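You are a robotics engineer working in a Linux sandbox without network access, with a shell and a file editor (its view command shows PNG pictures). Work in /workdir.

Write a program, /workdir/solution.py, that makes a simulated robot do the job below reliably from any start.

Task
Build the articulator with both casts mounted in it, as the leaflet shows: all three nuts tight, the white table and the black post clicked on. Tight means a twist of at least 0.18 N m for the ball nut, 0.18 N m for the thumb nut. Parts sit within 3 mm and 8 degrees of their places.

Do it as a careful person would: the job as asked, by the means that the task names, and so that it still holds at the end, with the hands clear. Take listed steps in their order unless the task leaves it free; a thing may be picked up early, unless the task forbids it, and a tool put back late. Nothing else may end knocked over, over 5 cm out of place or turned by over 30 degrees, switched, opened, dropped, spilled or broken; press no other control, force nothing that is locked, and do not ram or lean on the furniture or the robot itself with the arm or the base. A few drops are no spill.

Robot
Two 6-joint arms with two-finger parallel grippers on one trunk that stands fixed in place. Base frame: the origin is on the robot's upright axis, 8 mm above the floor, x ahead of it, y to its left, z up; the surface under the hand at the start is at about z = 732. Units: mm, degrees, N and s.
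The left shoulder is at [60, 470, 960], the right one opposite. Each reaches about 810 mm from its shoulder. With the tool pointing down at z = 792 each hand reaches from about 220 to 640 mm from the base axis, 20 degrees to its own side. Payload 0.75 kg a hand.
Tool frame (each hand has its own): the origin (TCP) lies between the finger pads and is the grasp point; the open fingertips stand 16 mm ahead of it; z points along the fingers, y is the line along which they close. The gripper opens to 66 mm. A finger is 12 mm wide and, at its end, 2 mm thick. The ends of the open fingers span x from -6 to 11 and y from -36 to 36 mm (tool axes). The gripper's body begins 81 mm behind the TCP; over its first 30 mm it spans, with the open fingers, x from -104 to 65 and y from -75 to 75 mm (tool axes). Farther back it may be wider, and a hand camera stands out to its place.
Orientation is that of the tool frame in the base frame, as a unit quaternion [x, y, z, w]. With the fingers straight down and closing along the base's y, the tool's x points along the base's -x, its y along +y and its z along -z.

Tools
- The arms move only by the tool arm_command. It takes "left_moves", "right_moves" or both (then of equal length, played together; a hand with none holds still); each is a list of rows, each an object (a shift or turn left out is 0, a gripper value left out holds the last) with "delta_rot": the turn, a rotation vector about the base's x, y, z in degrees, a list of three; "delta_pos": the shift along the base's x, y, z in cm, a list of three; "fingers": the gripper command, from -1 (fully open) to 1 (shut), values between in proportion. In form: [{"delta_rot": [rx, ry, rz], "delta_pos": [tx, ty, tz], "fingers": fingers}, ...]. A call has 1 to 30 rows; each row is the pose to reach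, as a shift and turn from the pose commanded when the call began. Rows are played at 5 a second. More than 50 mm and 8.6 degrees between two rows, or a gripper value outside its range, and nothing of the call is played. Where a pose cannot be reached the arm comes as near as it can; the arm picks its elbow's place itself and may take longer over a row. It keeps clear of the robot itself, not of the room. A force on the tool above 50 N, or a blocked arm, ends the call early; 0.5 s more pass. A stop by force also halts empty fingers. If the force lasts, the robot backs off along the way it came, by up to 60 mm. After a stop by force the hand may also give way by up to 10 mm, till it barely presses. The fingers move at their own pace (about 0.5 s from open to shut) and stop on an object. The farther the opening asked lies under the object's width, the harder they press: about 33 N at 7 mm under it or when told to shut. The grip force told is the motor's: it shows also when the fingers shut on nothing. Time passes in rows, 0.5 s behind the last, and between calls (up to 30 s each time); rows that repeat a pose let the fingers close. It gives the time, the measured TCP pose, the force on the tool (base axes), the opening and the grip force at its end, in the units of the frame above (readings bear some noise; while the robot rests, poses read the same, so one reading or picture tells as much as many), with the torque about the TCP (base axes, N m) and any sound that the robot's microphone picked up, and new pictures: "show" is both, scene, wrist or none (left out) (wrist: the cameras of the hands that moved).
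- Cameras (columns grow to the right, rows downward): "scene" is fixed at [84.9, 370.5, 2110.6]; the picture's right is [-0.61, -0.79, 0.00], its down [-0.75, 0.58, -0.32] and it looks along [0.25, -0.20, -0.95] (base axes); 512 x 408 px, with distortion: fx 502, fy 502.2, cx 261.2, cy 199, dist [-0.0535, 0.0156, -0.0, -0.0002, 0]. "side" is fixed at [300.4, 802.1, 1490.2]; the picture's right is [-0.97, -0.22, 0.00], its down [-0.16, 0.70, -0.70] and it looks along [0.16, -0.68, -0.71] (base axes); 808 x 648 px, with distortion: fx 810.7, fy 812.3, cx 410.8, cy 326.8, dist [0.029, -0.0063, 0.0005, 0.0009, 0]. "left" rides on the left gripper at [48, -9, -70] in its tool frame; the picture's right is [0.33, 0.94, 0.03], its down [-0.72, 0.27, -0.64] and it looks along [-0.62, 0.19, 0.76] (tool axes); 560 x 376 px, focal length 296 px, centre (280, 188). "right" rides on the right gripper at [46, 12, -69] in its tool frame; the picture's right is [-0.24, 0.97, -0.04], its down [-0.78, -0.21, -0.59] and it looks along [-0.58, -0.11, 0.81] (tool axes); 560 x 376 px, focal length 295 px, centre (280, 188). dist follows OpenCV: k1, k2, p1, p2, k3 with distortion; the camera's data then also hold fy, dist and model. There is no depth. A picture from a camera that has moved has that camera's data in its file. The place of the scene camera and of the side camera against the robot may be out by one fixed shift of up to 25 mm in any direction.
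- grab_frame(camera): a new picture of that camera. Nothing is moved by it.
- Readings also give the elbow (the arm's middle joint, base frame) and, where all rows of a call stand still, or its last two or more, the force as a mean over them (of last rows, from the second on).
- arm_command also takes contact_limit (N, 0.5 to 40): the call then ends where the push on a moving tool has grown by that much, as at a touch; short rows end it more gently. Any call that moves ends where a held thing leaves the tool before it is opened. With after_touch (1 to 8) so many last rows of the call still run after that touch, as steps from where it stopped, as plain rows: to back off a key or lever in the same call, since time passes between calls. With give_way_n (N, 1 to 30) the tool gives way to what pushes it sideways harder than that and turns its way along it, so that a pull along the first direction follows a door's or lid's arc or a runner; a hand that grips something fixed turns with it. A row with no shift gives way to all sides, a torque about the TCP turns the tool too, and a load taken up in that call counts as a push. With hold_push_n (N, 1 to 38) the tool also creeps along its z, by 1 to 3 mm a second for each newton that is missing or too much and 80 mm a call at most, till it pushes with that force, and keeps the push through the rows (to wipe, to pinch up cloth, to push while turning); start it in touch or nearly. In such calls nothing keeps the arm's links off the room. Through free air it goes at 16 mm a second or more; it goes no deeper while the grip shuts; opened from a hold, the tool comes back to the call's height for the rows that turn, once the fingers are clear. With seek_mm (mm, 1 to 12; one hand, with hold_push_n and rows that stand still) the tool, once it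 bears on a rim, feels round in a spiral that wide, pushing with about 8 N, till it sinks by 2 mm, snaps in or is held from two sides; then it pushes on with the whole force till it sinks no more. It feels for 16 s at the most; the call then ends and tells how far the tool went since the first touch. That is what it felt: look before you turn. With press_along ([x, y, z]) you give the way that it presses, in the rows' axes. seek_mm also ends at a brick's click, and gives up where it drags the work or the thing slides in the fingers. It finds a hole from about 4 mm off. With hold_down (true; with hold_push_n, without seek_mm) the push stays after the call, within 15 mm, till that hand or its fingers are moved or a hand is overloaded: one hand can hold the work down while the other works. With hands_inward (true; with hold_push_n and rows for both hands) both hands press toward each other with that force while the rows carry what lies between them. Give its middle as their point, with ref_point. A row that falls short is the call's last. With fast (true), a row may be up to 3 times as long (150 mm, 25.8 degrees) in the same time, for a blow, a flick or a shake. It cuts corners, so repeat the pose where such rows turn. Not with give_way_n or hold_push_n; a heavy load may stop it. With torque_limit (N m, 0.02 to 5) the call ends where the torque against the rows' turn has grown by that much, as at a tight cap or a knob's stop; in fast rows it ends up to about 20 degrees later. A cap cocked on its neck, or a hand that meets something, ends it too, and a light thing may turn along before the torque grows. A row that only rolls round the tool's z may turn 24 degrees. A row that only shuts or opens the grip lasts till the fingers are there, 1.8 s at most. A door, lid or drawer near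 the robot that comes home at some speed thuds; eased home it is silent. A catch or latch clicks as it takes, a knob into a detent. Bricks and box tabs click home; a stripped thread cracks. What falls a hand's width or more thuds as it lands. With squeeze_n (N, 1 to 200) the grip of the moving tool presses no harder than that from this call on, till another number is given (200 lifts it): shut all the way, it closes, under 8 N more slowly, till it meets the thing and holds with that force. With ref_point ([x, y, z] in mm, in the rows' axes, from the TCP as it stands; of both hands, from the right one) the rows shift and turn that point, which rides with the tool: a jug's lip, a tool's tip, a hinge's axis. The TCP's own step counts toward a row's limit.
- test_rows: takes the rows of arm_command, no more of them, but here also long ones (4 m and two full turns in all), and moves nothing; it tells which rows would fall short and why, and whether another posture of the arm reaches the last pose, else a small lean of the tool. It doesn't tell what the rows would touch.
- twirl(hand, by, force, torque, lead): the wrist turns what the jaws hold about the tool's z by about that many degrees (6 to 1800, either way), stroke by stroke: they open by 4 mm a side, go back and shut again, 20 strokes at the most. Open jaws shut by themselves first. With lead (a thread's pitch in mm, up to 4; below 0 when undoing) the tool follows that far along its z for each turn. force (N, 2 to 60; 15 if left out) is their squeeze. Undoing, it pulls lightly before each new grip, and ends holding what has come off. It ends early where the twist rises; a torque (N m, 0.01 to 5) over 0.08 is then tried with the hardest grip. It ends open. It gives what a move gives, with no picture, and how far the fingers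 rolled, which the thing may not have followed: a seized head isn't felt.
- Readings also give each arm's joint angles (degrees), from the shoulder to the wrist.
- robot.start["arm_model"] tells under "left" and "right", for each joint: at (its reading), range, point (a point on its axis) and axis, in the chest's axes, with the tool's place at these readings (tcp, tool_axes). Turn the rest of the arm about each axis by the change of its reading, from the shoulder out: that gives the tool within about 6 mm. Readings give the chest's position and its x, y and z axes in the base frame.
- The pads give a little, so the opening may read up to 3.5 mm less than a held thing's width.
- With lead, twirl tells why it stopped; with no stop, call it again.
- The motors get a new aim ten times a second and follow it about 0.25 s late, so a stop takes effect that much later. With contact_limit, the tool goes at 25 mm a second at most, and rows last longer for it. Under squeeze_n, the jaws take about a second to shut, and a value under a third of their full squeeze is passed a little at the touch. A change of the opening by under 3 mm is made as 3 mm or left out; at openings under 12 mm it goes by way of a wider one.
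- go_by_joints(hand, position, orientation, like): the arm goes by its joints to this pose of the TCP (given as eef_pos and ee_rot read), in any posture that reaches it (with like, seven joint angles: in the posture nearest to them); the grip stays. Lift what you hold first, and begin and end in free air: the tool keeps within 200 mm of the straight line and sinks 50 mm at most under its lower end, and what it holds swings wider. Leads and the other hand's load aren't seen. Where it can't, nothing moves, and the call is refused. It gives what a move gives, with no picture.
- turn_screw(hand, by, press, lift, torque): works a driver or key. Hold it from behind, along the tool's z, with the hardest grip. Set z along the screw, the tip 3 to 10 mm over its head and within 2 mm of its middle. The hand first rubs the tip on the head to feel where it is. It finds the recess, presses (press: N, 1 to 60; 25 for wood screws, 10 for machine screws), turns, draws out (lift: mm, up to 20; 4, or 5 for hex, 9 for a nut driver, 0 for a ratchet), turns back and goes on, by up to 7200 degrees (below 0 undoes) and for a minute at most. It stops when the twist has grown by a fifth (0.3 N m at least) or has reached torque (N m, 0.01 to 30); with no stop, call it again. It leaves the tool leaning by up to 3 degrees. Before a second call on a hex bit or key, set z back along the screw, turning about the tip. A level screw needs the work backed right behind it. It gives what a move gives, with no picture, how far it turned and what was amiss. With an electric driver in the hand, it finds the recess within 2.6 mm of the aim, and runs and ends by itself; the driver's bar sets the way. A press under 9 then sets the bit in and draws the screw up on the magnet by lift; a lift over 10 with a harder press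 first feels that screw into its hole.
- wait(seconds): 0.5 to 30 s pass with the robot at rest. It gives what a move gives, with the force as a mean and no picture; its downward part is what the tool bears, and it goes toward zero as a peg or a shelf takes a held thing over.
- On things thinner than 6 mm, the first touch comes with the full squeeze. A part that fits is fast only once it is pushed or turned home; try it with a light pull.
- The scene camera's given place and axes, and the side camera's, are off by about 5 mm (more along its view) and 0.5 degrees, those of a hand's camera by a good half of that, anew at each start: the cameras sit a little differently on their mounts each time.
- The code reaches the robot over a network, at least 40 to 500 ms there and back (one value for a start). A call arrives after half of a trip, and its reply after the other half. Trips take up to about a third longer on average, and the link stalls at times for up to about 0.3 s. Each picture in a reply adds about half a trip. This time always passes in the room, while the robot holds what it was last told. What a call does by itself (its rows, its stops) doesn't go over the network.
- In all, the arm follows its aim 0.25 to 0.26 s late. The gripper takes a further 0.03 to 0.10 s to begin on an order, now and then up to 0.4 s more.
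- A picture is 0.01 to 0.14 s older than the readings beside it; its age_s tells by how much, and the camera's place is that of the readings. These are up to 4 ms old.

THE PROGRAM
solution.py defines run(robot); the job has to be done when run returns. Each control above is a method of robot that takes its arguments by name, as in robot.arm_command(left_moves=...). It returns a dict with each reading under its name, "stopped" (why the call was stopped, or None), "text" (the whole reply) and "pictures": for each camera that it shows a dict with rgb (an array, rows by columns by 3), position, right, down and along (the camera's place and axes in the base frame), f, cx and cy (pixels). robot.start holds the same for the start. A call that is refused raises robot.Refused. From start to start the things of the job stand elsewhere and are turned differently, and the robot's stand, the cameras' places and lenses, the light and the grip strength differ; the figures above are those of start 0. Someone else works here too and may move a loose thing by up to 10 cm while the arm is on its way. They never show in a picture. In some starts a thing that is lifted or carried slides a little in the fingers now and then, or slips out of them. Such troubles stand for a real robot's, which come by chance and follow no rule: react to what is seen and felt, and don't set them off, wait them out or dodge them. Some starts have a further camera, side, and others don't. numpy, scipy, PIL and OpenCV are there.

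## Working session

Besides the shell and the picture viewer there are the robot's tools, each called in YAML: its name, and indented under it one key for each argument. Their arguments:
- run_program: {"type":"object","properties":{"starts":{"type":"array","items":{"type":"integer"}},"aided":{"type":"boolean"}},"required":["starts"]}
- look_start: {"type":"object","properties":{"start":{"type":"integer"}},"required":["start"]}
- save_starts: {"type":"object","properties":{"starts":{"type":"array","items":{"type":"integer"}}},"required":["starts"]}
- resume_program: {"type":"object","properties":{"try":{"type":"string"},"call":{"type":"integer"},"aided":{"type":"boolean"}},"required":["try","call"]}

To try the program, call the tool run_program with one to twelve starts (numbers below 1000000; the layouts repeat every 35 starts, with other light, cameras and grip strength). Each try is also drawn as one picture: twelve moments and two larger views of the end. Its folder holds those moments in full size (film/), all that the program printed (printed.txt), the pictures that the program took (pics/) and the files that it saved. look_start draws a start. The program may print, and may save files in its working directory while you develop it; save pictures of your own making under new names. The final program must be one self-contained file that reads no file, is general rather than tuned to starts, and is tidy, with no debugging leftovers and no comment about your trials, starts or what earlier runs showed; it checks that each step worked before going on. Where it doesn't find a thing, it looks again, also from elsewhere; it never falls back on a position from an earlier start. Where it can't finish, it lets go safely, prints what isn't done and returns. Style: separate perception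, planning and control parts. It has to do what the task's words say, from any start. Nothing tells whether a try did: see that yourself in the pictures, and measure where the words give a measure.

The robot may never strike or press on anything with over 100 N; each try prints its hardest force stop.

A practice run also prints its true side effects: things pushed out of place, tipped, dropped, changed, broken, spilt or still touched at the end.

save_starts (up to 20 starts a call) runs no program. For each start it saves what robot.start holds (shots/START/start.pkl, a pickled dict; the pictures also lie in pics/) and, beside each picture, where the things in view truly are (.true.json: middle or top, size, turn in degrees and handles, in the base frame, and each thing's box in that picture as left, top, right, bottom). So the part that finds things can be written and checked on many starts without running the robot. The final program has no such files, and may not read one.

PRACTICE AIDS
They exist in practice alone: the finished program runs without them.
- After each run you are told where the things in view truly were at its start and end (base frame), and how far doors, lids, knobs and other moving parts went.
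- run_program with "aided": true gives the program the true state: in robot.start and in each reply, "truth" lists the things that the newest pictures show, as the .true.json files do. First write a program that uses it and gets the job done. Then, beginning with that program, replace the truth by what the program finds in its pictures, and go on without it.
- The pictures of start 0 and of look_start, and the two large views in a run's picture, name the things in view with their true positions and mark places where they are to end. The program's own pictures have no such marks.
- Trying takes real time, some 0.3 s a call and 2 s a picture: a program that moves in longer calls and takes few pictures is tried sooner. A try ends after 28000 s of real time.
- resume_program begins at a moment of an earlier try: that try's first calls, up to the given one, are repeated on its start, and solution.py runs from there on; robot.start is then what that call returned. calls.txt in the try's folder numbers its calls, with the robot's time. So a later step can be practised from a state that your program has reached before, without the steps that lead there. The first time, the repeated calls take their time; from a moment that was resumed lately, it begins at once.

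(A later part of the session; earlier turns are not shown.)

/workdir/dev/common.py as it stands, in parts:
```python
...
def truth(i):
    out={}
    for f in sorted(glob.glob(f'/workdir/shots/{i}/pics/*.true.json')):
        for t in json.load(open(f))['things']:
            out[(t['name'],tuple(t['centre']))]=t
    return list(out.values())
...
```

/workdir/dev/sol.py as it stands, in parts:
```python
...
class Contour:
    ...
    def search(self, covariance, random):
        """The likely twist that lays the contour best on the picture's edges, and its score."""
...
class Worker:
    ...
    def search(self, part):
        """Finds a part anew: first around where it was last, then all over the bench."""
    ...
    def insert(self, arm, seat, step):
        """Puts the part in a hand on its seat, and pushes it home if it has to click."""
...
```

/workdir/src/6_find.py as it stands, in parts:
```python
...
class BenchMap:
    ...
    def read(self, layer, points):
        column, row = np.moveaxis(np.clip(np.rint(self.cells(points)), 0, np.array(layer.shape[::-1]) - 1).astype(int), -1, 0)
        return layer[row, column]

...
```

```bash
cd /workdir && ./lg 0_start138 247 266 "settle" | cut -c1-160; for d in runs/040*; do echo $d; grep -B1 "tug" $d/log.txt | sed 's/  */ /g' | grep -v "^--" | paste - - | awk '{print $NF, $0}' | sed 's/tip([^ ]* [^ ]* /z/g' | cut -c1-150; done; ./lg 0_start137 100 215 "settle" | cut -c1-150
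```

```text
 247 tug False F(7.5 -9.2 -12.4) T0 w22.9 tip(337.1 -31.3 849.1)
 251 TROUBLE the ball nut has not caught its thread
 251 recover
 252 put_down
 255 ASTRAY left [-0.3 5.9 1.8 -0.8 -0.3 -0.2] [-62. 31. 87. 4. 54. -34.]
 256 !! stopped in row 2 (left hand): the force on the tool changed by as much as was asked; the commanded pose now lies on the row's line, as far along as the 
 257 ASTRAY left [-0.5 6.1 1.7 -0.9 0.1 -0.4] [-62. 31. 87. 3. 54. -34.]
 258 !! stopped in row 2 (left hand): the force on the tool changed by as much as was asked; the commanded pose now lies on the row's line, as far along as the 
 258 TROUBLE something is in the way of the left hand
 258 recover
 259 put_down
 260 !! stopped in row 7 (left hand): the force on the tool passed its limit at 54 N (the readings are from after the stop); the commanded pose is now the measu
 260 TROUBLE the left arm was stopped: stopped in row 7 (left hand): the force on the tool passed its limit at 54 N (the readings are from after the stop); the 
 260 recover
 261 put_down
 262 !! stopped in row 5 (left hand): the force on the tool passed its limit at 50 N (the readings are from after the stop); the commanded pose is now the measu
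 262 TROUBLE the left arm was stopped: stopped in row 5 (left hand): the force on the tool passed its limit at 50 N (the readings are from after the stop); the 
 262 recover
 263 put_down
 264 !! stopped in row 6 (left hand): the force on the tool passed its limit at 56 N (the readings are from after the stop); the commanded pose is now the measu
 264 TROUBLE the left arm was stopped: stopped in row 6 (left hand): the force on the tool passed its limit at 56 N (the readings are from after the stop); the 
 264 recover
 265 put_down
 266 !! stopped in row 6 (left hand): the force on the tool passed its limit at 60 N (the readings are from after the stop); the commanded pose is now the measu
 266 TROUBLE the left arm was stopped: stopped in row 6 (left hand): the force on the tool passed its limit at 60 N (the readings are from after the stop); the 
 266 recover
runs/040_start126
runs/040_start131
846.8)  145 spin True 163 F(4.4 -2.4 9.9) T0.11 w24.6 z846.3)	 146 tug True F(-0.4 -1.1 -18.8) T-0.02 w24.6 z846.8)
850.6)  254 spin True 161 F(-1.8 4.3 4.3) T0.1 w24.4 z849.4)	 255 tug True F(-7.8 6.9 -15.4) T-0.02 w24.4 z850.6)
runs/040_start132
827.9)  149 spin True 164 F(1.3 2.4 8.7) T0.04 w22.7 z827.5)	 150 tug True F(0.8 2.2 -13.5) T-0.02 w22.7 z827.9)
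828.9)  247 spin True 162 F(-1.1 -1.1 2.9) T0.1 w22.7 z827.2)	 248 tug True F(3.0 1.4 -17.1) T0.03 w22.7 z828.9)
runs/040_start135
runs/040_start136
836.4)  285 spin True 162 F(0.6 -0.4 2.0) T0.08 w22.7 z835.6)	 286 tug True F(-2.8 -0.2 -15.5) T0.01 w22.7 z836.4)
runs/040_start137
runs/040_start138
843.3)  147 spin True 163 F(0.2 0.2 3.2) T0.08 w22.9 z843.1)	 148 tug True F(1.0 1.3 -17.9) T0.02 w22.9 z843.3)
849.1)  246 spin True 162 F(1.5 -2.0 7.1) T0.03 w22.9 z844.8)	 247 tug False F(7.5 -9.2 -12.4) T0.0 w22.9 z849.1)
runs/040_start139
848.7)  122 spin True 163 F(3.0 -2.7 12.1) T0.1 w23.2 z848.2)	 123 tug True F(3.1 -3.4 -21.5) T-0.05 w23.2 z848.7)
848.2)  244 spin True 163 F(1.2 -1.3 6.0) T0.06 w23.4 z847.4)	 245 tug True F(-6.3 4.4 -17.1) T0.01 w23.4 z848.2)
 100 burden 0.5 
 100 look cross bar 0.24 bel (547.8 216.2 786.6) y139 t0.3 | d (5.2 -2.2 -2.6) y-41 t0
 100 insert
 100 hover
 102 look cross bar 0.20 bel (301.6 63.6 877.8) y-179 t0.5 | d (4.4 1.4 -2.8) y0 t0
 102 look frame 0.12 bel (301.3 7.6 787.5) y0 t0 | d (0.7 1.4 -1.5) y0 t0
 103 look cross bar 0.18 bel (301.8 63.7 849.5) y-179 t0.2 | d (4.2 2.3 -2.5) y0 t0
 103 look frame 0.12 bel (301.2 7.7 787.5) y0 t0 | d (0.8 1.3 -1.5) y0 t0
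 106 look cross bar 0.20 bel (303.4 59.7 843.2) y-180 t1.4 | d (3.6 2.3 -2.2) y0 t0
 106 wiggle F(3.6 -4.6 19) T0.07 w21 tip(303.4 59.9 839.6)
 107 wiggled F(-3 4.4 -0.9) T0.03 w21 tip(306.6 56.8 840.2)
 109 look cross bar 0.20 bel (305.8 58 843.5) y-180 t1.7 | d (3.2 2 -2.5) y-1 t0
 110 lower False (3.3 -6.7 21.6) lean 1 tilt -1 F(0.7 -2.1 -6) T02 w21 tip(304 58 841.9)
 111 look cross bar 0.20 bel (299.9 65.1 848) y-179 t0.4 | d (4.1 1.9 -2) y0 t1
 111 look frame 0.08 bel (301.3 7.7 787.6) y0 t0 | d (0.7 1.3 -1.6) y0 t0
 114 look cross bar 0.21 bel (299.5 63.5 833.4) y-180 t0.4 | d (3.5 2.5 -2.4) y0 t1
 115 lower True (0 -0.9 1.2) lean 2 tilt 1 F(-0.8 0 6.7) T01 w21 tip(300.4 63.7 821.4)
 115 let_go
 118 look frame 0.40 bel (301.3 7.7 787.7) y0 t0 | d (1.7 1.3 -1.7) y-1 t0
 118 look cross bar 0.27 bel (299.8 64.2 825.5) y-180 t0.5 | d (4.2 1.8 -3.5) y0 t0 inframe (0 54.7 80.4) loc (-1.1 54.3 81.7)
 118 DUMP == ball nut t 368.2 real 811
 118 pick left ball nut lean 49 tilt 0 q [-38. 38. 116. -57. 55. 150.]
 120 look ball nut 0.25 bel (242.8 146 750.7) y1 t0 | d (1.2 2 -1.7) y-154 t0
 121 look ball nut 0.27 bel (242.8 146.1 750.6) y1 t0 | d (1.2 1.9 -1.6) y-154 t0
 123 ASTRAY left [ 0.3 1.5 0.6 1.2 -0.4 -1.3] [-38. 38. 117. -60. 55. 152.]
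 124 !! stopped in row 2 (left hand): the force on the tool changed by as much as was asked; the commanded pose now lies on the row's line, as far alo
 127 ASTRAY left [ 0.1 1.7 0.5 1.3 -0.7 -1.3] [-38. 38. 117. -60. 55. 152.]
 128 !! stopped in row 2 (left hand): the force on the tool changed by as much as was asked; the commanded pose now lies on the row's line, as far alo
 130 TROUBLE the fingers did not close on the ball nut
 130 recover
 135 DUMP == ball nut t 399.5 real 840
 136 look frame 0.41 bel (301.3 7.7 787.1) y0 t0 | d (1.7 1.3 -1.1) y-1 t0
 136 look cross bar 0.27 bel (299.5 64.3 825.2) y180 t3 | d (4.5 1.7 -3.2) y0 t0 inframe (0 54.7 80.3) loc (-1.1 54.5 82)
 136 pick left ball nut lean -8 tilt 0 q [-58. 29. 115. -8. 35. -76.]
 137 look ball nut -0.33 bel (242.8 146.1 750.5) y1 t0 | d (-25.8 -23.1 -1.5) y-80 t0
 137 search
 142 suspects (218 123.1 6)
 147 found 1.52 bel (215.1 120.2 750.6) y-162 t0.3 | d (1.9 2.8 -1.6) y-80 t0
 147 TROUBLE the ball nut has been moved
 147 recover
 147 DUMP == ball nut t 456.2 real 885
 147 search
 152 suspects (215 121.2 6)
 157 found 1.55 bel (215 120.4 750.3) y0 t0.1 | d (2 2.6 -1.3) y-80 t0
 158 look frame 0.50 bel (301.4 7.8 787.1) y0 t0 | d (1.6 1.2 -1.1) y-1 t0
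 158 look cross bar 0.31 bel (299.1 64.4 825.6) y180 t4.3 | d (4.9 1.6 -3.6) y0 t0 inframe (0 54.7 80.3) loc (-1.5 54.5 82.4)
 158 pick left ball nut lean 30 tilt 0 q [-53. 34. 112. -37. 46. 132.]
 159 look ball nut 0.34 bel (215.1 120.4 749.9) y1 t0.2 | d (1.9 2.6 -0.9) y-80 t0
 160 look ball nut 0.29 bel (215.2 120.5 749.9) y1 t0.5 | d (1.8 2.5 -0.9) y-80 t0
 162 shut 25.2 F(2.3 -1.4 5) T09 w23.8 tip(214.5 119.3 741.6)
 163 burden 1.3 
 163 look ball nut 0.10 bel (215.3 122 778) y1 t0.9 | d (1.7 1 -1) y-80 t1
 163 put_down
 166 look ball nut 0.18 bel (530.7 444.7 787.3) y-119 t0.8 | d (4.3 0.3 -0.3) y159 t1
 167 look ball nut 0.21 bel (530.3 445 760.8) y-119 t0.4 | d (4.7 1 0.2) y159 t1
 171 lower True (0.1 0.3 -1) lean 29 tilt 1 F(-8.1 1.2 4) T0.12 w23.8 tip(529.8 447.3 740.7)
 171 let_go
 174 look ball nut 0.55 bel (530.2 444.9 750.5) y-120 t0 | d (4.8 1.1 -1.5) y158 t0
 174 pick left ball nut lean -0 tilt -0 q [ -5. 41. 89. 5. 48. -33.]
 175 look ball nut 0.54 bel (530.3 445.9 750.6) y-120 t0 | d (4.7 0.1 -1.6) y158 t0
 176 look ball nut 0.49 bel (530.2 446 750.6) y-120 t0 | d (4.8 0 -1.6) y158 t0
 179 shut 25.2 F(11.9 -1.6 -0.1) T0.01 w24 tip(530.2 445.5 738.1)
 180 burden 1.2 
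 180 look ball nut 0.23 bel (530.2 445.7 777.8) y-121 t0.6 | d (4.8 -0.7 -1.8) y158 t1
 180 screw
 180 hover
 182 look ball nut 0.23 bel (248.4 63.7 882.1) y-50 t0.7 | d (1.6 2.3 -2.1) y-131 t1
 182 look frame 0.31 bel (301.5 7.7 787.1) y0 t0 | d (1.5 1.3 -1.1) y-1 t0
 182 touch
 183 look frame 0.10 bel (301.5 7.8 787) y0 t0 | d (1.5 1.2 -1) y-1 t0
 184 look frame 0.11 bel (301.3 7.9 787) y0 t0 | d (1.7 1.1 -1) y-1 t0
 186 press right 20 F(4.1 3.1 25.5) T0.11 w0 tip(302.3 -26.1 753.9)
 187 look ball nut 0.24 bel (247.3 64.6 882.2) y-50 t0.7 | d (1.7 1.4 -2.2) y-131 t1
 187 look frame 0.21 bel (302 7.7 786.9) y-0 t0 | d (1 1.3 -0.9) y-1 t0
 188 look ball nut 0.21 bel (248.1 64.6 858.6) y-50 t0.1 | d (1.9 1.4 -1.6) y-131 t1
 188 look frame 0.23 bel (302 7.7 786.9) y-0 t0 | d (1 1.3 -0.9) y-1 t0
 195 lower True (1.1 -1.9 1.8) lean -0 tilt 1 F(1.3 -3.1 13.6) T0.08 w23.8 tip(249.5 62.4 838.9)
 196 !! stopped in row 16 (left hand): the torque grew by the amount asked; the commanded pose is now the measured one 
 196 spin False -105 F(0.8 -2.8 4.9) T01 w23.8 tip(247 62.1 838.8)
 196 tighten
 197 press right 20 F(5.8 6.4 26.9) T0.1 w0 tip(302.2 -25.8 753.8)
 198 spin True -100 F(1.4 -2.5 -2.1) T0.02 w23.8 tip(247.3 62.3 838.8)
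 199 spin True -97 F(0.3 -1.1 -1.4) T0.04 w23.8 tip(247.4 62.5 838.8)
 200 spin True -92 F(-0.6 -1 -1.2) T03 w23.8 tip(246.2 62.4 838.7)
 201 spin True -89 F(0.7 -1.8 -1.8) T0.05 w23.8 tip(246.8 62.9 838.8)
 202 spin True -85 F(-1.2 2.4 -2.3) T0.02 w23.8 tip(247.1 63 838.8)
 203 spin True -81 F(0.2 0 -1.6) T0.07 w23.8 tip(247.3 63.3 838.8)
 204 spin True -77 F(1.7 -1.3 -1.7) T0.04 w23.8 tip(247.4 63 838.7)
 205 spin True -72 F(-1.5 3.7 -1.7) T01 w23.8 tip(246.7 62.7 838.7)
 206 spin True -69 F(-1.1 2.6 -1.7) T0.02 w23.8 tip(247 63 838.6)
 207 spin True -65 F(-1.6 2.4 -0.8) T0.04 w23.8 tip(247.1 62.8 838.6)
 208 spin True -60 F(0.4 -1.5 2.1) T0.03 w23.8 tip(247.1 63 838.6)
 209 spin True -57 F(-2.6 2.5 0.1) T0.03 w23.8 tip(247.1 63 838.7)
 211 !! heard: thud, thud
 212 !! heard: thud
 213 look frame 05 bel (302 7.8 786.9) y-1 t0 | d (1 2.2 -0.9) y-1 t0
 213 look ball nut -0.25 bel (248.8 65.3 850.8) y-1 t0 | d (193.2 -78.3 -101.8) y0 t0 inframe (138 -22.2 -0.5) loc (-53.4 54.4 99.2)
```

```bash
cd /workdir && ./lg 0_start126 85 184 "settle" | cut -c1-150 | tail -48; ./lg 0_start132 | grep -n "DUMP == white" 
```

```text
 91 look column 0.32 bel (334.1 -203.6 852) y45 t0.7 | d (-1.1 -1.4 -1) y157 t1
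 92 lower True (0.5 -2.2 1) lean 46 tilt 0 F(-8.4 20.9 5.1) T0.05 w18.1 tip(337 -213 795.6)
 92 let_go
 95 look frame 0.65 bel (371 -136.8 780.8) y-165 t0 | d (-2 -1.2 0.2) y-164 t0
 95 look column 0.33 bel (334.5 -205.1 779.6) y45 t0.1 | d (-0.5 -1.9 0.4) y157 t0 inframe (52.6 54.7 16) loc (53.2 54.3 15.4)
 95 DUMP == cross bar t 310.5 real 742
 95 pick left cross bar lean 48 tilt 18 q [-17. 67. 49. -58. 46. 113.]
 96 look cross bar 0.36 bel (662 152.2 751.8) y77 t1.4 | d (1 -2.2 -0.8) y76 t0
 97 look cross bar 0.24 bel (662 152.1 751.7) y77 t1.5 | d (1 -2.1 -0.7) y76 t0
 103 shut 21.4 F(-9.9 1.6 7.5) T0.11 w21.9 tip(664 149.1 755.3)
 104 !! stopped in row 4 (left hand): the held thing left the tool; the commanded pose is now the measured one 
 104 TROUBLE the left arm was stopped: stopped in row 4 (left hand): the held thing left the tool; the commanded pose is now the measured one
 104 recover
 109 DUMP == cross bar t 337.2 real 767
 109 search
 112 suspects (677.8 128.2 6) (683.8 215.2 6) (584.8 137.2 135)
 115 found 1.45 bel (677.3 155.2 736.5) y84 t2.2 | d (0.7 -2.2 -0.5) y85 t0
 117 look frame 0.62 bel (371.4 -137.6 780.6) y-164 t0 | d (-2.4 -0.4 0.4) y-164 t0
 117 look column 0.22 bel (336.5 -206.9 779.3) y46 t0.2 | d (-2.5 -0.1 0.7) y157 t0 inframe (52.6 54.7 16) loc (53 54.6 15.2)
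 117 TROUBLE no hand can bring the cross bar to its place
 117 recover
 122 DUMP == cross bar t 385.9 real 811
 122 search
 126 suspects (681.5 180.1 6) (675.5 93.1 6) (600.5 150.1 110)
 129 found 0.16 bel (625.4 158.8 819.1) y88 t69.1 | d (52.6 -5.8 -83.1) y85 t0
 131 look frame 0.63 bel (371 -137.8 780.7) y-164 t0 | d (-2 -0.2 0.3) y-164 t0
 131 look column 0.21 bel (336.2 -206.9 779.4) y47 t0.2 | d (-2.2 -0.1 0.6) y157 t0 inframe (52.6 54.7 16) loc (52.9 54.5 15.2)
 131 pick left cross bar lean 0 tilt 18 q [-32. 61. 36. 10. 67. 61.]
 133 look cross bar 0.24 bel (634.6 159.7 818.9) y88 t69.7 | d (43.4 -6.7 -82.9) y85 t0
 134 look cross bar 0.15 bel (637.6 160.3 815.8) y87 t69.7 | d (40.4 -7.3 -79.8) y85 t0
 139 TROUBLE the fingers did not close on the cross bar
 139 recover
 144 DUMP == cross bar t 465.2 real 877
 146 look frame 0.69 bel (370.9 -137.9 780.7) y-164 t0 | d (-1.9 -0.1 0.3) y-164 t0
 146 look column 0.19 bel (336.2 -206.9 779.4) y47 t0.2 | d (-2.2 -0.1 0.6) y157 t0 inframe (52.6 54.7 16) loc (52.9 54.4 15.2)
 146 pick left cross bar lean -8 tilt -18 q [ -28. 59. 40. 1. 61. -114.]
 148 look cross bar -0.31 bel (637.6 160.3 815.8) y87 t69.7 | d (40.4 -7.3 -79.8) y85 t0
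 148 search
 152 suspects (681.8 182.7 6) (672.8 95.7 6) (462.8 71.7 36)
 157 found 0 bel (637.6 160.3 815.8) y87 t69.7 | d (40.4 -7.3 -79.8) y85 t0
 157 tour
 179 suspects (677 126 6) (680 213 14) (350 546 14)
 183 found 1.48 bel (677.3 154.5 737) y85 t2.1 | d (0.7 -1.5 -1) y85 t0
 183 TROUBLE the cross bar has been moved
 183 recover
 184 END 2 real 1020
254: 322 DUMP == white table t 965.4 real 1690
312: 401 DUMP == white table t 1161.5 real 1992
```

View /workdir/runs/040_start126/film.png

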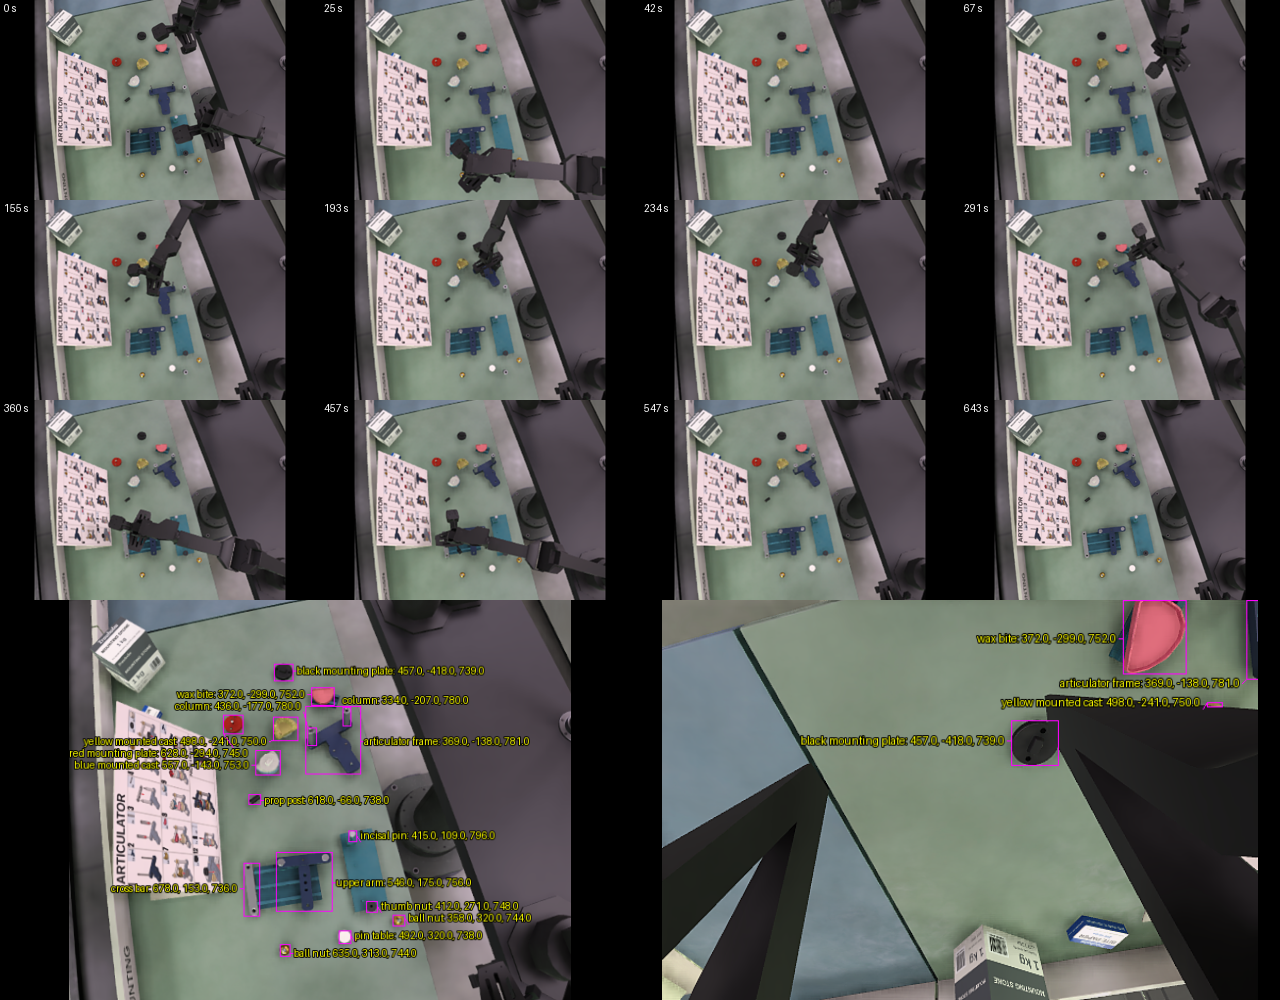

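```bash
cd /workdir && ls runs | sed 's/_start/ /' | awk '{a[$1]=a[$1]" "$2} END{for(k in a) print k,a[k]}' | sort | tail -16; python dev/stats.py 03 040; cat dev/spins.py | head -30
```

```text
025  0 12 6
026  35 36 38 43 47 50 52 54 56 66
027  35
028  35
029  35
030  66
031  56 66
032  56
033  0
034  72 74 75 77 79 80 81 83 84 86 88 90
035  101 118 46 49 67 85 91 92
036  12 19 2 20 3 5 7 9
037  111 128 129 130 131 132 133 134
038  131 134
039  131
040  126 131 132 135 136 137 138 139
black post   n15 xy 1.1 max 21.6@67 z -1.4±0.7 tilt 179 | fin [ -0.3  54.1 122.6   0. ] dev [1.4 1.6 1.4 0.  0. ] bias [ 0.6  0.4 -0.5] wig 92,92,92,92,92,92,92,92,92,92,92,92,92,92,92 peck 92,92,92,92,92,92,92,92,92,92,92
column       n59 xy 1.1 max 2.1@46 z -0.9±0.7 tilt 1 | fin [53.1 54.2 15.1  0. ] dev [1.4 1.5 1.1 0.  0. ] bias [0.  0.1 0.1] wig 134 peck 134
cross bar    n27 xy 1.7 max 3.6@67 z -0.1±1.5 tilt 4 | fin [ 0.  54.3 80.9  0. ] dev [53.8  0.8 66.3  8.   0. ] bias [-0.3  0.  -0.2] wig 74,74,118,118,67,111,128,128,130,135,136,136,137 peck 74,74,118,67,111,128,130,135,136,136,137
ball nut     n48 xy 1.1 max 2.8@79 z -1.1±0.5 tilt 5 | fin [53.  54.4 90.4  0. ] dev [1.4 1.4 1.  0.  0. ] bias [ 0.1 -0.1  0.5] wig  peck 
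black plate  n23 xy 1.0 max 2.2@79 z -0.1±0.4 tilt 1 | fin [ 0.   0.3 15.2  0. ] dev [1.  1.2 1.3 1.  0. ] bias [-0.1 -0.5 -0.6] wig 75,118,46,92,111 peck 75
white table  n23 xy 1.3 max 2.6@91 z -1.0±0.4 tilt 3 | fin [  0.  -54.   15.5   0. ] dev [1.1 0.8 0.7 0.  0. ] bias [-0.2 -0.4  0.7] wig 79,88,118,49,91,91,92,134,132,132,132,132,132,132 peck 79,88,91,91,132,132,132,132,132,132
yellow cast  n23 xy 0.7 max 1.1@75 z 1.0±0.6 tilt 2 | fin [-0.5  0.3 25.3  0. ] dev [1.2 1.2 1.1 1.  0. ] bias [ 0.2  0.1 -1. ] wig 118,118,131 peck 118,118
wax bite     n23 xy 0.4 max 1.2@80 z 1.5±0.7 tilt 2 | fin [ 0.   0.1 58.1  0. ] dev [1.6 1.6 0.9 1.  0. ] bias [ 0.1  0.  -1.6] wig  peck 
blue cast    n21 xy 0.9 max 1.8@67 z -0.1±0.6 tilt 1 | fin [ 0.1  0.4 63.6 -1. ] dev [1.8 1.4 0.9 2.  0. ] bias [ 0.1 -0.3 -0.2] wig  peck 
red plate    n19 xy 0.7 max 1.2@75 z 0.3±0.6 tilt 2 | fin [  0.4   0.7 100.    0. ] dev [2.6 1.9 0.9 2.  0. ] bias [ 0.1 -0.1 -0.7] wig  peck 
upper arm    n20 xy 0.7 max 1.8@79 z 0.4±0.5 tilt 1 | fin [  0.3   1.  109.6   0. ] dev [ 93.  116.5 875.3  63.  173. ] bias [ 0.  -0.4 -1.1] wig 79,91,130,130,130,130,130,130,130,130,131,131,132,132,132,132 peck 130,130,130,130,130,130,130,131,132,132,132,132
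thumb nut    n18 xy 0.6 max 3.0@79 z -0.1±0.3 tilt 1 | fin [ -0.8   0.3 119.2   0. ] dev [30.5 27.1 12.   0.  22. ] bias [ 0.5  0.1 -0.1] wig  peck 
import re,glob,sys,numpy as np
for d in sorted(sum([glob.glob(f'/workdir/runs/{p}*') for p in sys.argv[1:]],[])):
    try: A={int(r[0]):r for r in np.loadtxt(d+'/aims.txt')}
    except Exception: continue
    step=None; out={}; last=None; k=0
    for l in open(d+'/log.txt'):
        m=re.search(r'DUMP == (.*) t ',l)
        if m: k+=1; step=(k,m.group(1)); last=None
        m=re.match(r' *(\d+) +(shut|spin|lower|tighten)(.*tip\((.*)\))?',l)
        if m and step and 'nut' in step[1]:
            if m.group(2)=='tighten': last=None; continue
            t=np.array(m.group(4).split(),float)
            if m.group(2)=='spin' and last is not None: out.setdefault(step,[]).append((*(t-last),A[int(m.group(1))][11])); last=None
            elif m.group(2)!='spin': last=t
    for s,v in out.items():
        v=np.array(v); print(d[-12:].replace('start',''),s[1][0],'q3',round(v[:,3].mean()),'dz',' '.join(f'{x:.1f}' for x in v[:,2]),'| xy max',round(np.linalg.norm(v[:,:2],axis=1).max(),1))
```

```bash
cd /workdir && ./lg 0_start132 322 425 | grep -v "look frame" | cut -c1-140 | head -60
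```

```text
 322 look black plate 0.30 bel (419.1 -91.4 755.9) y-17 t0.5 | d (-4.1 2.4 0.1) y-16 t0 inframe (-0.3 -0.9 15) loc (0 -0.1 14.7)
 322 DUMP == white table t 965.4 real 1690
 322 pick left white table lean -15 tilt 0 q [-45. 36. 99. -17. 53. -65.]
 324 look white table 0.51 bel (321.2 140.3 749) y-0 t0 | d (-6.2 1.7 1) y-123 t0
 325 look white table 0.54 bel (321.2 140.4 749.2) y-0 t0 | d (-6.2 1.6 0.8) y-123 t0
 325 settle (0.5 -0.5 0.1)
 326 settle (-0.5 -0.1 -0.3)
 327 shut 28.1 F(-4.2 4.1 3.1) T0.09 w26.6 tip(319 140.6 746.6)
 328 burden 0 
 328 look white table 0.15 bel (319.4 140.9 781.6) y-3 t1.5 | d (-5.4 2.1 -0.6) y-123 t1
 328 insert
 328 hover
 331 look white table 0.10 bel (434.2 -42.1 797.6) y116 t9 | d (-6.2 2.1 -2.6) y-1 t8
 332 look white table 0.10 bel (434.4 -40.8 768.3) y118 t2.5 | d (-5.4 1.8 -3.3) y1 t16
 338 settle (0.1 0.5 0.1)
 339 wiggle F(-7.7 12.3 10.7) T0.11 w25.9 tip(437.6 -45.5 760.2)
 340 wiggled F(8.1 -14.3 -2.7) T0.1 w25.9 tip(440.2 -49.3 760)
 342 lower False (4.2 -4.2 8.9) lean -29 tilt -3 F(5.6 -12.1 -5.3) T0 w25.9 tip(439.5 -46.8 761.7)
 343 look white table 0.13 bel (434.5 -40.9 768.1) y118 t1.6 | d (-5.5 0.9 -3.1) y1 t17
 345 settle (0.1 -0.1 -0.4)
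 346 wiggle F(-7.5 12.2 9.5) T0.07 w25.9 tip(444.7 -52.3 760.6)
 347 wiggled F(6.4 -13.4 -2.9) T0.11 w25.9 tip(447.6 -55 760.5)
 349 lower False (4.5 -2.9 9) lean -30 tilt -2 F(4.3 -9.6 -5.3) T0.06 w25.9 tip(446.1 -52.7 761.9)
 350 look white table 0.13 bel (442.5 -49 769.5) y114 t0.8 | d (-4.5 2 -3.5) y-2 t17
 356 settle (0.5 -0.5 1.7)
 357 wiggle F(-8.6 13.2 11.7) T0.09 w25.9 tip(452.6 -61.1 764.9)
 358 wiggled F(9.5 -15.2 -5.4) T0.07 w25.9 tip(455 -63 760.5)
 360 lower False (3.9 -3.1 8.9) lean -31 tilt -2 F(3.1 -5.6 -5.6) T07 w25.9 tip(453.3 -59.7 761.8)
 361 look white table 0.16 bel (444.4 -52.7 766.8) y111 t0.8 | d (-5.4 1.7 -2.8) y-5 t17
 367 settle (-0.3 1.1 -0.6)
 368 wiggle F(-3 5 8.7) T0.07 w25.9 tip(458.1 -65.7 760.4)
 369 wiggled F(8.1 -14.5 -2.8) T0.08 w25.9 tip(460.7 -69 760.2)
 371 lower False (3.6 -2.8 8.4) lean -31 tilt -1 F(3.1 -5.1 -6.3) T04 w25.9 tip(458.2 -65.5 761.6)
 372 look white table 0.17 bel (454.4 -61.8 768) y106 t0.8 | d (-5.4 0.8 -3) y-9 t15
 378 settle (0.2 -0.9 1.2)
 379 wiggle F(-8.9 11.6 12) T04 w25.9 tip(462.9 -74.4 764.9)
 380 wiggled F(7.5 -12.3 -4.3) T0.03 w25.9 tip(465 -75.8 760.6)
 382 lower False (4.3 -2.6 8.6) lean -32 tilt -1 F(7.8 -12.4 -5.6) T01 w25.9 tip(463.9 -72.8 762)
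 383 look white table 0.17 bel (459.9 -65.2 767.1) y103 t0.5 | d (-4.9 1.2 -3.1) y-12 t15
 387 settle (-0.1 -0.5 -0.3)
 388 wiggle F(-8.3 11.6 9.7) T0.02 w25.9 tip(468 -79.1 760.8)
 389 wiggled F(5.4 -8 -3.7) T0.01 w25.9 tip(470.8 -82.6 760.6)
 391 lower False (1.8 -1.6 10) lean -32 tilt -1 F(10.7 -14.2 -4.6) T02 w25.9 tip(467.9 -77.3 763.4)
 391 TROUBLE the white table does not go in
 391 recover
 392 put_down
 395 look white table 0.14 bel (504.2 318.8 773.1) y-0 t0.8 | d (-8.2 2.2 -3.1) y-115 t15
 396 look white table 0.15 bel (505.9 318.4 751.7) y-0 t0.9 | d (-7.9 2.6 -2.7) y-115 t15
 397 settle (0.1 0.1 0.9)
 398 lower True (1.8 0.1 5.5) lean -31 tilt -0 F(-18.5 3.6 14) T0.05 w25.9 tip(504.6 317.2 745.3)
 398 let_go
 401 look white table 0.56 bel (507.7 318.4 741.4) y0 t0 | d (-7.7 2.6 -1.4) y-120 t0
 401 DUMP == white table t 1161.5 real 1992
 403 look black plate 0.24 bel (437.1 -119.7 756.3) y-37 t0.4 | d (-4.1 1.7 -0.3) y-36 t0 inframe (-0.6 -1 15) loc (0 -0.8 14.3)
 403 pick left white table lean 30 tilt 0 q [ -9. 53. 70. -22. 79. 132.]
 405 look white table 0.32 bel (507.6 318.7 741.3) y0 t0 | d (-7.6 2.3 -1.3) y-120 t0
 406 look white table 0.30 bel (507.8 319.6 741.3) y0 t0 | d (-7.8 1.4 -1.3) y-120 t0
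 406 settle (-0.8 -1.1 -0.7)
 407 settle (-0.4 -0.3 -1)
 408 shut 28.1 F(4.5 0.4 4.2) T-0.1 w26.6 tip(505.5 317.7 739.1)
```

```bash
cd /workdir && cat > dev/nut2.py <<'E'
import re,glob,sys,numpy as np
v=lambda s:np.array(s.split(),float)
R=[]
for d in sorted(sum([glob.glob(f'/workdir/runs/{p}*') for p in sys.argv[1:]],[])):
    try: L=open(d+'/log.txt').read().split('\n'); A={int(r[0]):r for r in np.loadtxt(d+'/aims.txt')}
    except Exception: continue
    step=None; ins=False
    for i,l in enumerate(L):
        m=re.search(r'DUMP == (.*) t ',l)
        if m: step=m[1]; ins=False
        if not step or 'nut' not in step: continue
        if re.search(r'\d +screw',l): ins=True; st=None
        m=re.search(r'look (.*?) (\S+) bel.*true-bel \((.*?)\) y\S+ t(\S+)',l)
        if m:
            if m[1]=='frame': df=v(m[3])
            else: dn=v(m[3]); tl=m[4]
        m=re.search(r'(\d+) +settle \((.*)\)',l)
        if m: st=v(m[2]); sn=int(m[1])
        m=re.search(r'(\d+) +lower \w+ \((.*?)\).*F\((.*?)\).*tip\((.*)\)',l)
        if m and ins:
            ins=False
            try: off=v(m[2])+dn-df
            except NameError: continue
            s=next((re.search(r'spin (\w+) (\S+) .* T(\S+) .*tip\((.*)\)',x) for x in L[i:i+4] if ' spin ' in x),None)
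            bad=any('come off' in x or 'caught' in x for x in L[i:i+26])
            if s: R.append((step[0],np.hypot(*off[:2]),f"{step[0]} {d.split('start')[1]:>3} q3 {A[int(m[1])][11]:3.0f} settle {np.hypot(*st[:2]) if st is not None else -1:.1f} miss {np.hypot(*v(m[2])[:2]):.1f} true {np.hypot(*off[:2]):.1f} z {off[2]:4.1f} F {v(m[3])[2]:4.1f} | {s[1][0]} dz {v(s[4])[2]-v(m[4])[2]:4.1f} T {s[3]} t{tl}"+' BAD'*bad))
R.sort()
for r in R:
    if r[1]>1.5 or 'BAD' in r[2]: print(r[2])
print(len(R),np.percentile([r[1] for r in R],[25,50,75]))
for r in R[:8]: print(r[2])
E
python dev/nut2.py 034 035 037 040
```

```text
b 138 q3  46 settle 0.1 miss 0.1 true 0.7 z -0.2 F  8.5 | T dz -1.6 T 0.03 t1 BAD
b 128 q3  57 settle 0.4 miss 0.8 true 0.7 z  0.6 F  4.9 | T dz  1.7 T 0.04 t6 BAD
b 133 q3  69 settle 0.4 miss 0.8 true 0.9 z  1.0 F  7.8 | T dz  0.6 T 0.06 t1 BAD
b 134 q3  98 settle 0.3 miss 0.8 true 1.7 z -2.1 F 11.3 | T dz -0.1 T 0.12 t0
b 131 q3  88 settle 0.4 miss 1.1 true 1.7 z -1.5 F  6.3 | T dz -1.9 T 0.11 t0
b 132 q3  75 settle 0.4 miss 2.5 true 2.0 z  0.7 F  3.8 | T dz -2.5 T 0.04 t0
b 134 q3  71 settle 0.5 miss 0.2 true 2.3 z -1.9 F  5.1 | T dz -0.9 T 0.07 t0
b 137 q3  93 settle 0.4 miss 2.2 true 2.7 z  1.1 F 13.6 | F dz -0.1 T -0.01 t1 BAD
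t 131 q3  47 settle 0.9 miss 1.4 true 0.2 z  0.0 F  2.3 | T dz  2.9 T 0.05 t1 BAD
t 134 q3  62 settle 0.2 miss 0.7 true 1.7 z -1.0 F  7.3 | T dz -0.8 T 0.09 t1
34 [0.50247549 0.85146426 1.32917802]
b 139 q3  67 settle 0.7 miss 0.9 true 0.0 z -0.5 F 11.3 | T dz -1.2 T 0.06 t1
b 133 q3  80 settle 0.5 miss 0.4 true 0.1 z -1.1 F 10.9 | T dz -0.3 T 0.05 t1
b 130 q3  86 settle 0.3 miss 0.7 true 0.2 z -1.7 F 13.0 | T dz -0.7 T 0.07 t1
b 131 q3  67 settle 0.9 miss 0.8 true 0.2 z -2.1 F 14.1 | F dz -0.4 T -0.09 t0
b 111 q3  84 settle 0.3 miss 0.8 true 0.3 z -1.6 F 11.3 | F dz  0.2 T -0.11 t1
b 128 q3  48 settle 0.3 miss 0.4 true 0.4 z -0.9 F  9.5 | T dz -0.7 T 0.06 t0
b 132 q3  92 settle 0.4 miss 0.3 true 0.5 z -2.9 F  4.1 | T dz  0.1 T 0.11 t0
b 136 q3  85 settle 0.0 miss 0.6 true 0.6 z -2.2 F 10.0 | T dz -1.9 T 0.08 t1
```

```bash
cd /workdir && sed -i 's/z {off\[2\]:4.1f} F/z {off[2]:4.1f} belz {v(m[2])[2]:4.1f} end {v(m[2])[2]+v(s[4])[2]-v(m[4])[2]:4.1f} F/; s/if r\[1\]>1.5 or/if 1 or/; /R\[:8\]/d' dev/nut2.py && python dev/nut2.py 034 035 036 037 040 | sed 's/settle/s/; s/  */ /g'; grep -h -A1 "^ *[0-9]* *lower" runs/03[45]*/log.txt | grep -B1 spin | grep -v "^--" | paste - - | sed 's/  */ /g' | awk '{print $4,$5,$6,"|",$(NF-10),$(NF-9),$(NF-4), $NF-$18}' | tr '\n' ';' | cut -c1-2500
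```

```text
b 139 q3 67 s 0.7 miss 0.9 true 0.0 z -0.5 belz -0.2 end -1.4 F 11.3 | T dz -1.2 T 0.06 t1
b 133 q3 80 s 0.5 miss 0.4 true 0.1 z -1.1 belz 0.4 end 0.1 F 10.9 | T dz -0.3 T 0.05 t1
b 130 q3 86 s 0.3 miss 0.7 true 0.2 z -1.7 belz -0.4 end -1.1 F 13.0 | T dz -0.7 T 0.07 t1
b 131 q3 67 s 0.9 miss 0.8 true 0.2 z -2.1 belz -0.6 end -1.0 F 14.1 | F dz -0.4 T -0.09 t0
b 111 q3 84 s 0.3 miss 0.8 true 0.3 z -1.6 belz -0.4 end -0.2 F 11.3 | F dz 0.2 T -0.11 t1
b 128 q3 48 s 0.3 miss 0.4 true 0.4 z -0.9 belz -1.2 end -1.9 F 9.5 | T dz -0.7 T 0.06 t0
b 132 q3 92 s 0.4 miss 0.3 true 0.5 z -2.9 belz -1.6 end -1.5 F 4.1 | T dz 0.1 T 0.11 t0
b 136 q3 85 s 0.0 miss 0.6 true 0.6 z -2.2 belz -0.9 end -2.8 F 10.0 | T dz -1.9 T 0.08 t1
b 138 q3 46 s 0.1 miss 0.1 true 0.7 z -0.2 belz 0.1 end -1.5 F 8.5 | T dz -1.6 T 0.03 t1 BAD
b 128 q3 57 s 0.4 miss 0.8 true 0.7 z 0.6 belz 0.6 end 2.3 F 4.9 | T dz 1.7 T 0.04 t6 BAD
b 128 q3 64 s 0.4 miss 0.3 true 0.8 z -1.1 belz -0.7 end -1.7 F 11.7 | T dz -1.0 T 0.06 t0
b 132 q3 76 s 0.4 miss 0.9 true 0.9 z -2.1 belz -0.9 end -2.8 F 3.7 | T dz -1.9 T 0.04 t0
b 111 q3 103 s 0.4 miss 1.0 true 0.9 z -1.4 belz -0.4 end -0.6 F 7.5 | T dz -0.2 T 0.08 t0
b 133 q3 69 s 0.4 miss 0.8 true 0.9 z 1.0 belz 2.7 end 3.3 F 7.8 | T dz 0.6 T 0.06 t1 BAD
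b 131 q3 48 s 0.7 miss 0.9 true 1.0 z -2.1 belz -0.4 end -0.3 F 10.8 | F dz 0.1 T -0.05 t0
b 132 q3 92 s 0.5 miss 0.6 true 1.0 z -2.4 belz -1.4 end -2.5 F 3.9 | T dz -1.1 T 0.1 t1
b 130 q3 56 s 2.1 miss 1.2 true 1.0 z -1.4 belz -0.6 end -0.3 F 1.7 | F dz 0.3 T -0.02 t1
b 131 q3 55 s 0.3 miss 0.5 true 1.3 z -2.1 belz -0.9 end -2.7 F 10.7 | T dz -1.8 T 0.1 t0
b 139 q3 91 s 0.4 miss 0.8 true 1.3 z -0.2 belz 0.2 end -1.5 F 7.6 | T dz -1.7 T 0.1 t0
b 138 q3 92 s 0.4 miss 0.4 true 1.4 z -0.3 belz 0.5 end -0.9 F 9.2 | T dz -1.4 T 0.08 t1
b 136 q3 95 s 0.9 miss 0.7 true 1.4 z -0.6 belz 0.8 end -1.8 F 8.5 | F dz -2.6 T -0.01 t0
b 134 q3 98 s 0.3 miss 0.8 true 1.7 z -2.1 belz -1.1 end -1.2 F 11.3 | T dz -0.1 T 0.12 t0
b 131 q3 88 s 0.4 miss 1.1 true 1.7 z -1.5 belz -0.4 end -2.3 F 6.3 | T dz -1.9 T 0.11 t0
b 132 q3 75 s 0.4 miss 2.5 true 2.0 z 0.7 belz 1.4 end -1.1 F 3.8 | T dz -2.5 T 0.04 t0
b 134 q3 71 s 0.5 miss 0.2 true 2.3 z -1.9 belz -0.8 end -1.7 F 5.1 | T dz -0.9 T 0.07 t0
b 137 q3 93 s 0.4 miss 2.2 true 2.7 z 1.1 belz 1.8 end 1.7 F 13.6 | F dz -0.1 T -0.01 t1 BAD
t 131 q3 47 s 0.9 miss 1.4 true 0.2 z 0.0 belz 0.3 end 3.2 F 2.3 | T dz 2.9 T 0.05 t1 BAD
t 111 q3 81 s 0.5 miss 1.0 true 0.3 z -2.1 belz -1.8 end -2.3 F 4.4 | T dz -0.5 T 0.04 t0
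t 130 q3 81 s 0.4 miss 0.7 true 0.5 z -1.3 belz -1.2 end -1.9 F 3.8 | T dz -0.7 T 0.04 t0
t 139 q3 64 s 0.2 miss 0.1 true 0.6 z -3.1 belz -2.9 end -3.8 F 3.5 | T dz -0.9 T 0.06 t0
t 136 q3 72 s 0.4 miss 0.2 true 0.6 z -2.4 belz -2.4 end -4.3 F 1.1 | T dz -1.9 T 0.04 t0
t 132 q3 71 s 0.4 miss 0.3 true 0.7 z -0.8 belz -1.0 end -2.3 F 4.9 | T dz -1.3 T 0.05 t0
t 131 q3 57 s 0.1 miss 0.3 true 1.1 z -2.1 belz -1.8 end -2.7 F 8.1 | T dz -0.9 T 0.07 t0
t 134 q3 62 s 0.2 miss 0.7 true 1.7 z -1.0 belz -0.8 end -1.6 F 7.3 | T dz -0.8 T 0.09 t1
34 [0.50247549 0.85146426 1.32917802]
(-0.4 -0.6 2.0) | spin True T0.12 0.3;(0.9 -1.1 -1.2) | spin True T0.06 0;(0.9 1.9 1.9) | spin True T0.06 1.7;(-0.5 -0.2 0.6) | spin True T0.06 -1;(0.2 0.3 -1.3) | spin True T0.02 0.1;(-0.1 0.4 -0.3) | spin True T0.11 -0.8;(0.2 -0.9 -2.6) | spin True T0.08 0.1;(-0.4 0.2 1.1) | spin True T0.06 -0.1;(-0.1 0.5 -2.0) | spin True T-0.01 0.7;(-0.1 -0.6 -0.5) | spin True T0.08 -0.4;(0.3 0.6 0.1) | spin True T0.11 -0.5;(-0.1 -0.3 -1.6) | spin True T0.04 -0.6;(0.8 0.7 -0.9) | spin True T0.03 0;(0.7 -1.0 1.2) | spin True T0.03 -1;(-0.2 0.5 0.8) | spin True T0.07 -0.5;(0.5 -0.2 -2.8) | spin True T0.07 0.2;(0.1 -0.6 0.1) | spin True T0.1 -0.6;(1.1 -0.4 -0.6) | spin True T0.08 -0.5;(0.3 -0.4 -3.1) | spin True T0.05 -0.4;(-0.4 -0.5 1.3) | spin True T0.11 -0.6;(1.2 -0.7 2.4) | spin True T0.08 -0.4;(1.0 0.9 0.1) | spin True T0.04 -0.7;(-0.3 -0.7 -1.4) | spin True T0.04 -0.1;
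```

```bash
cd /workdir && export OPENBLAS_NUM_THREADS=1 && cat dev/tf.py | head -40; cat dev/common.py; cat > /tmp/c.py <<'E'
import sys; sys.path.insert(0,'/workdir/dev')
from tf import *
o=[]
for i in range(35):
    T={t['name']:t for t in truth(i)}
    b=np.mean([T[n]['centre'][2]-T[n]['size'][2]/2 for n in ('articulator frame','black mounting plate','red mounting plate','yellow mounted cast') if n in T])
    o.append([T['cross bar']['size'][0],T['cross bar']['size'][1],T['cross bar']['size'][2]]+[T[n]['centre'][2]-T[n]['size'][2]/2-b for n in ('cross bar','wax bite','upper arm')]+[T['articulator frame']['size'][0]])
o=np.array(o); print(o[np.argsort(o[:,0])].round(1).T)
E
python /tmp/c.py
```

```text
from sol import *
import common,glob,pickle,time,sys
from common import grid,save
np.set_printoptions(precision=1,suppress=True,linewidth=250)
KIND={'articulator frame':FRAME,'upper arm':ARM,'cross bar':CROSS_BAR,'black mounting plate':BLACK_PLATE,'red mounting plate':RED_PLATE,'wax bite':WAX,'yellow mounted cast':YELLOW_CAST,'blue mounted cast':BLUE_CAST,'pin table':TABLE,'thumb nut':THUMB_NUT,'ball nut':BALL_NUT,'column':COLUMN,'prop post':POST,'incisal pin':PIN}
import copyreg,sol
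def kind_of(n): return next(k for k in KIT if k.name==n)
def shape_of(n): return kind_of(n).shape
sol.kind_of=kind_of; sol.shape_of=shape_of; kind_of.__module__=shape_of.__module__='sol'
copyreg.pickle(Kind,lambda k:(kind_of,(k.name,))); copyreg.pickle(Shape,lambda s:(shape_of,(next(k.name for k in KIT if k.shape is s),)))
STARTS=[2,3,5,7,9,12,19,20,21,25,28,31]
def load(i,run="*",n=22):
    st,L=pickle.load(open(sorted(glob.glob(f'/workdir/runs/{run}_start{i}/survey.pkl'))[-1],'rb'))
    return st,[Shot(h,View(p),q,w,o) for h,p,q,w,o in L[:n]]
def errors(W,T):
    o=[]; A=np.array([carry(W.sized(p.place()),p.shape.centre) for p in W.parts if p.kind is not STAND]); B=np.array([min((t['centre'] for t in T),key=lambda t:np.linalg.norm(t-c)) for c in A]); g=np.linalg.norm(A-B-np.median(A-B,0),axis=1)<8; A,B=A[g],B[g]; R=Rotation.align_vectors(B-B.mean(0),A-A.mean(0))[0].as_matrix(); G=pose(R,B.mean(0)-R@A.mean(0)); o.append(str((A-B).mean(0)))
    for p in W.kit:
        if not p.parent: o.append(f'MISSING {p.kind.name}'); continue
        if p.kind is STAND: continue
        P=G@p.place(); c=carry(W.sized(P),p.shape.centre); t=min((t for t in T if KIND[t['name']] is p.kind),key=lambda t:np.linalg.norm(t['centre']-c))
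        d=c-t['centre']; dy=wrap(heading(P[:3,2])-t['yaw']) if p.kind is POST else wrap(heading(P[:3,0])-t['yaw'],p.kind.period) if p.kind.period else 0
        tl=angle_between(P[:3,2],UP)-t.get('tilt',0)
        if np.linalg.norm(d)>2.5 or abs(dy)>4 or abs(tl)>4: o.append(f'{p.kind.name} {d} {dy:.0f} {tl:.0f}')
    return o
def det(i):
    st,shots=load(i); W=World(st); F=Finder(W)
    for s in shots: W.see_fingers(s)
    F.learn_bench_colour(shots); F.find_kit(shots); return W,F,shots
if __name__=='__main__':
  for i in [int(a) for a in sys.argv[1:]] or STARTS:
    t=time.time(); W,F,shots=det(i); print(i,round(time.time()-t),round(W.scale,3),errors(W,common.truth(i%35)),np.array([getattr(p,'ev',0) for p in W.kit]),flush=True)
def crops(W,shots,c,parts=(),r=45,k=2):
    o=[]
    for s in shots:
        h=W.recall(s); p=carry(invert(h.camera.place()),np.array(c,float)); u=s.view.project(p)
        if p[2]<30 or not s.view.contains(u) or hidden(p[None],h.finger_screens())[0]: continue
        im=cv2.resize(cv2.getRectSubPix(s.view.image.astype(np.uint8),(2*r,2*r),tuple(u)),None,fx=k,fy=k,interpolation=cv2.INTER_CUBIC)
        for q in parts:
            if q.parent:
                for v in ((Contour(s.view,q.shape,W.belief.relation(h.camera,q)[0],W.scale).pixels-u+r)*k).astype(int):
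import pickle, json, numpy as np, cv2, glob, os
from PIL import Image
def start(i): return pickle.load(open(f'/workdir/shots/{i}/start.pkl','rb'))
def truth(i):
    out={}
    for f in sorted(glob.glob(f'/workdir/shots/{i}/pics/*.true.json')):
        for t in json.load(open(f))['things']:
            out[(t['name'],tuple(t['centre']))]=t
    return list(out.values())
def grid(ims,cols,scale=1.0,labels=None):
    ims=[cv2.resize(np.ascontiguousarray(i),None,fx=scale,fy=scale,interpolation=cv2.INTER_CUBIC if scale>1 else cv2.INTER_AREA) for i in ims]
    h=max(i.shape[0] for i in ims); w=max(i.shape[1] for i in ims)
    rows=(len(ims)+cols-1)//cols
    G=np.zeros((rows*h,cols*w,3),np.uint8)
    for k,i in enumerate(ims):
        if labels: cv2.putText(i,str(labels[k]),(4,16),cv2.FONT_HERSHEY_SIMPLEX,0.5,(255,255,0),1)
        G[k//cols*h:k//cols*h+i.shape[0],k%cols*w:k%cols*w+i.shape[1]]=i
    return G
def save(im,name): Image.fromarray(im).save('/workdir/view/'+name)
def pic(run,name):
    d=glob.glob(f'/workdir/runs/{run:03d}_*')[0] if isinstance(run,int) else run
    p=json.load(open(f'{d}/pics/{name}.json'))
    for k in('position','right','down','along'): p[k]=np.array(p[k])
    p['rgb']=np.array(Image.open(f'{d}/pics/{name}.png').convert('RGB')); p['name']=name
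    return p
def names(run,pat='*'):
    d=glob.glob(f'/workdir/runs/{run:03d}_*')[0] if isinstance(run,int) else run
    return sorted((os.path.basename(f)[:-4] for f in glob.glob(f'{d}/pics/{pat}.png')),key=lambda n:int(n.split('_')[0]))
np.set_printoptions(precision=2,suppress=True,linewidth=200)Traceback (most recent call last):
  File "/tmp/c.py", line 5, in <module>
    T={t['name']:t for t in truth(i)}
                            ^^^^^
NameError: name 'truth' is not defined
```

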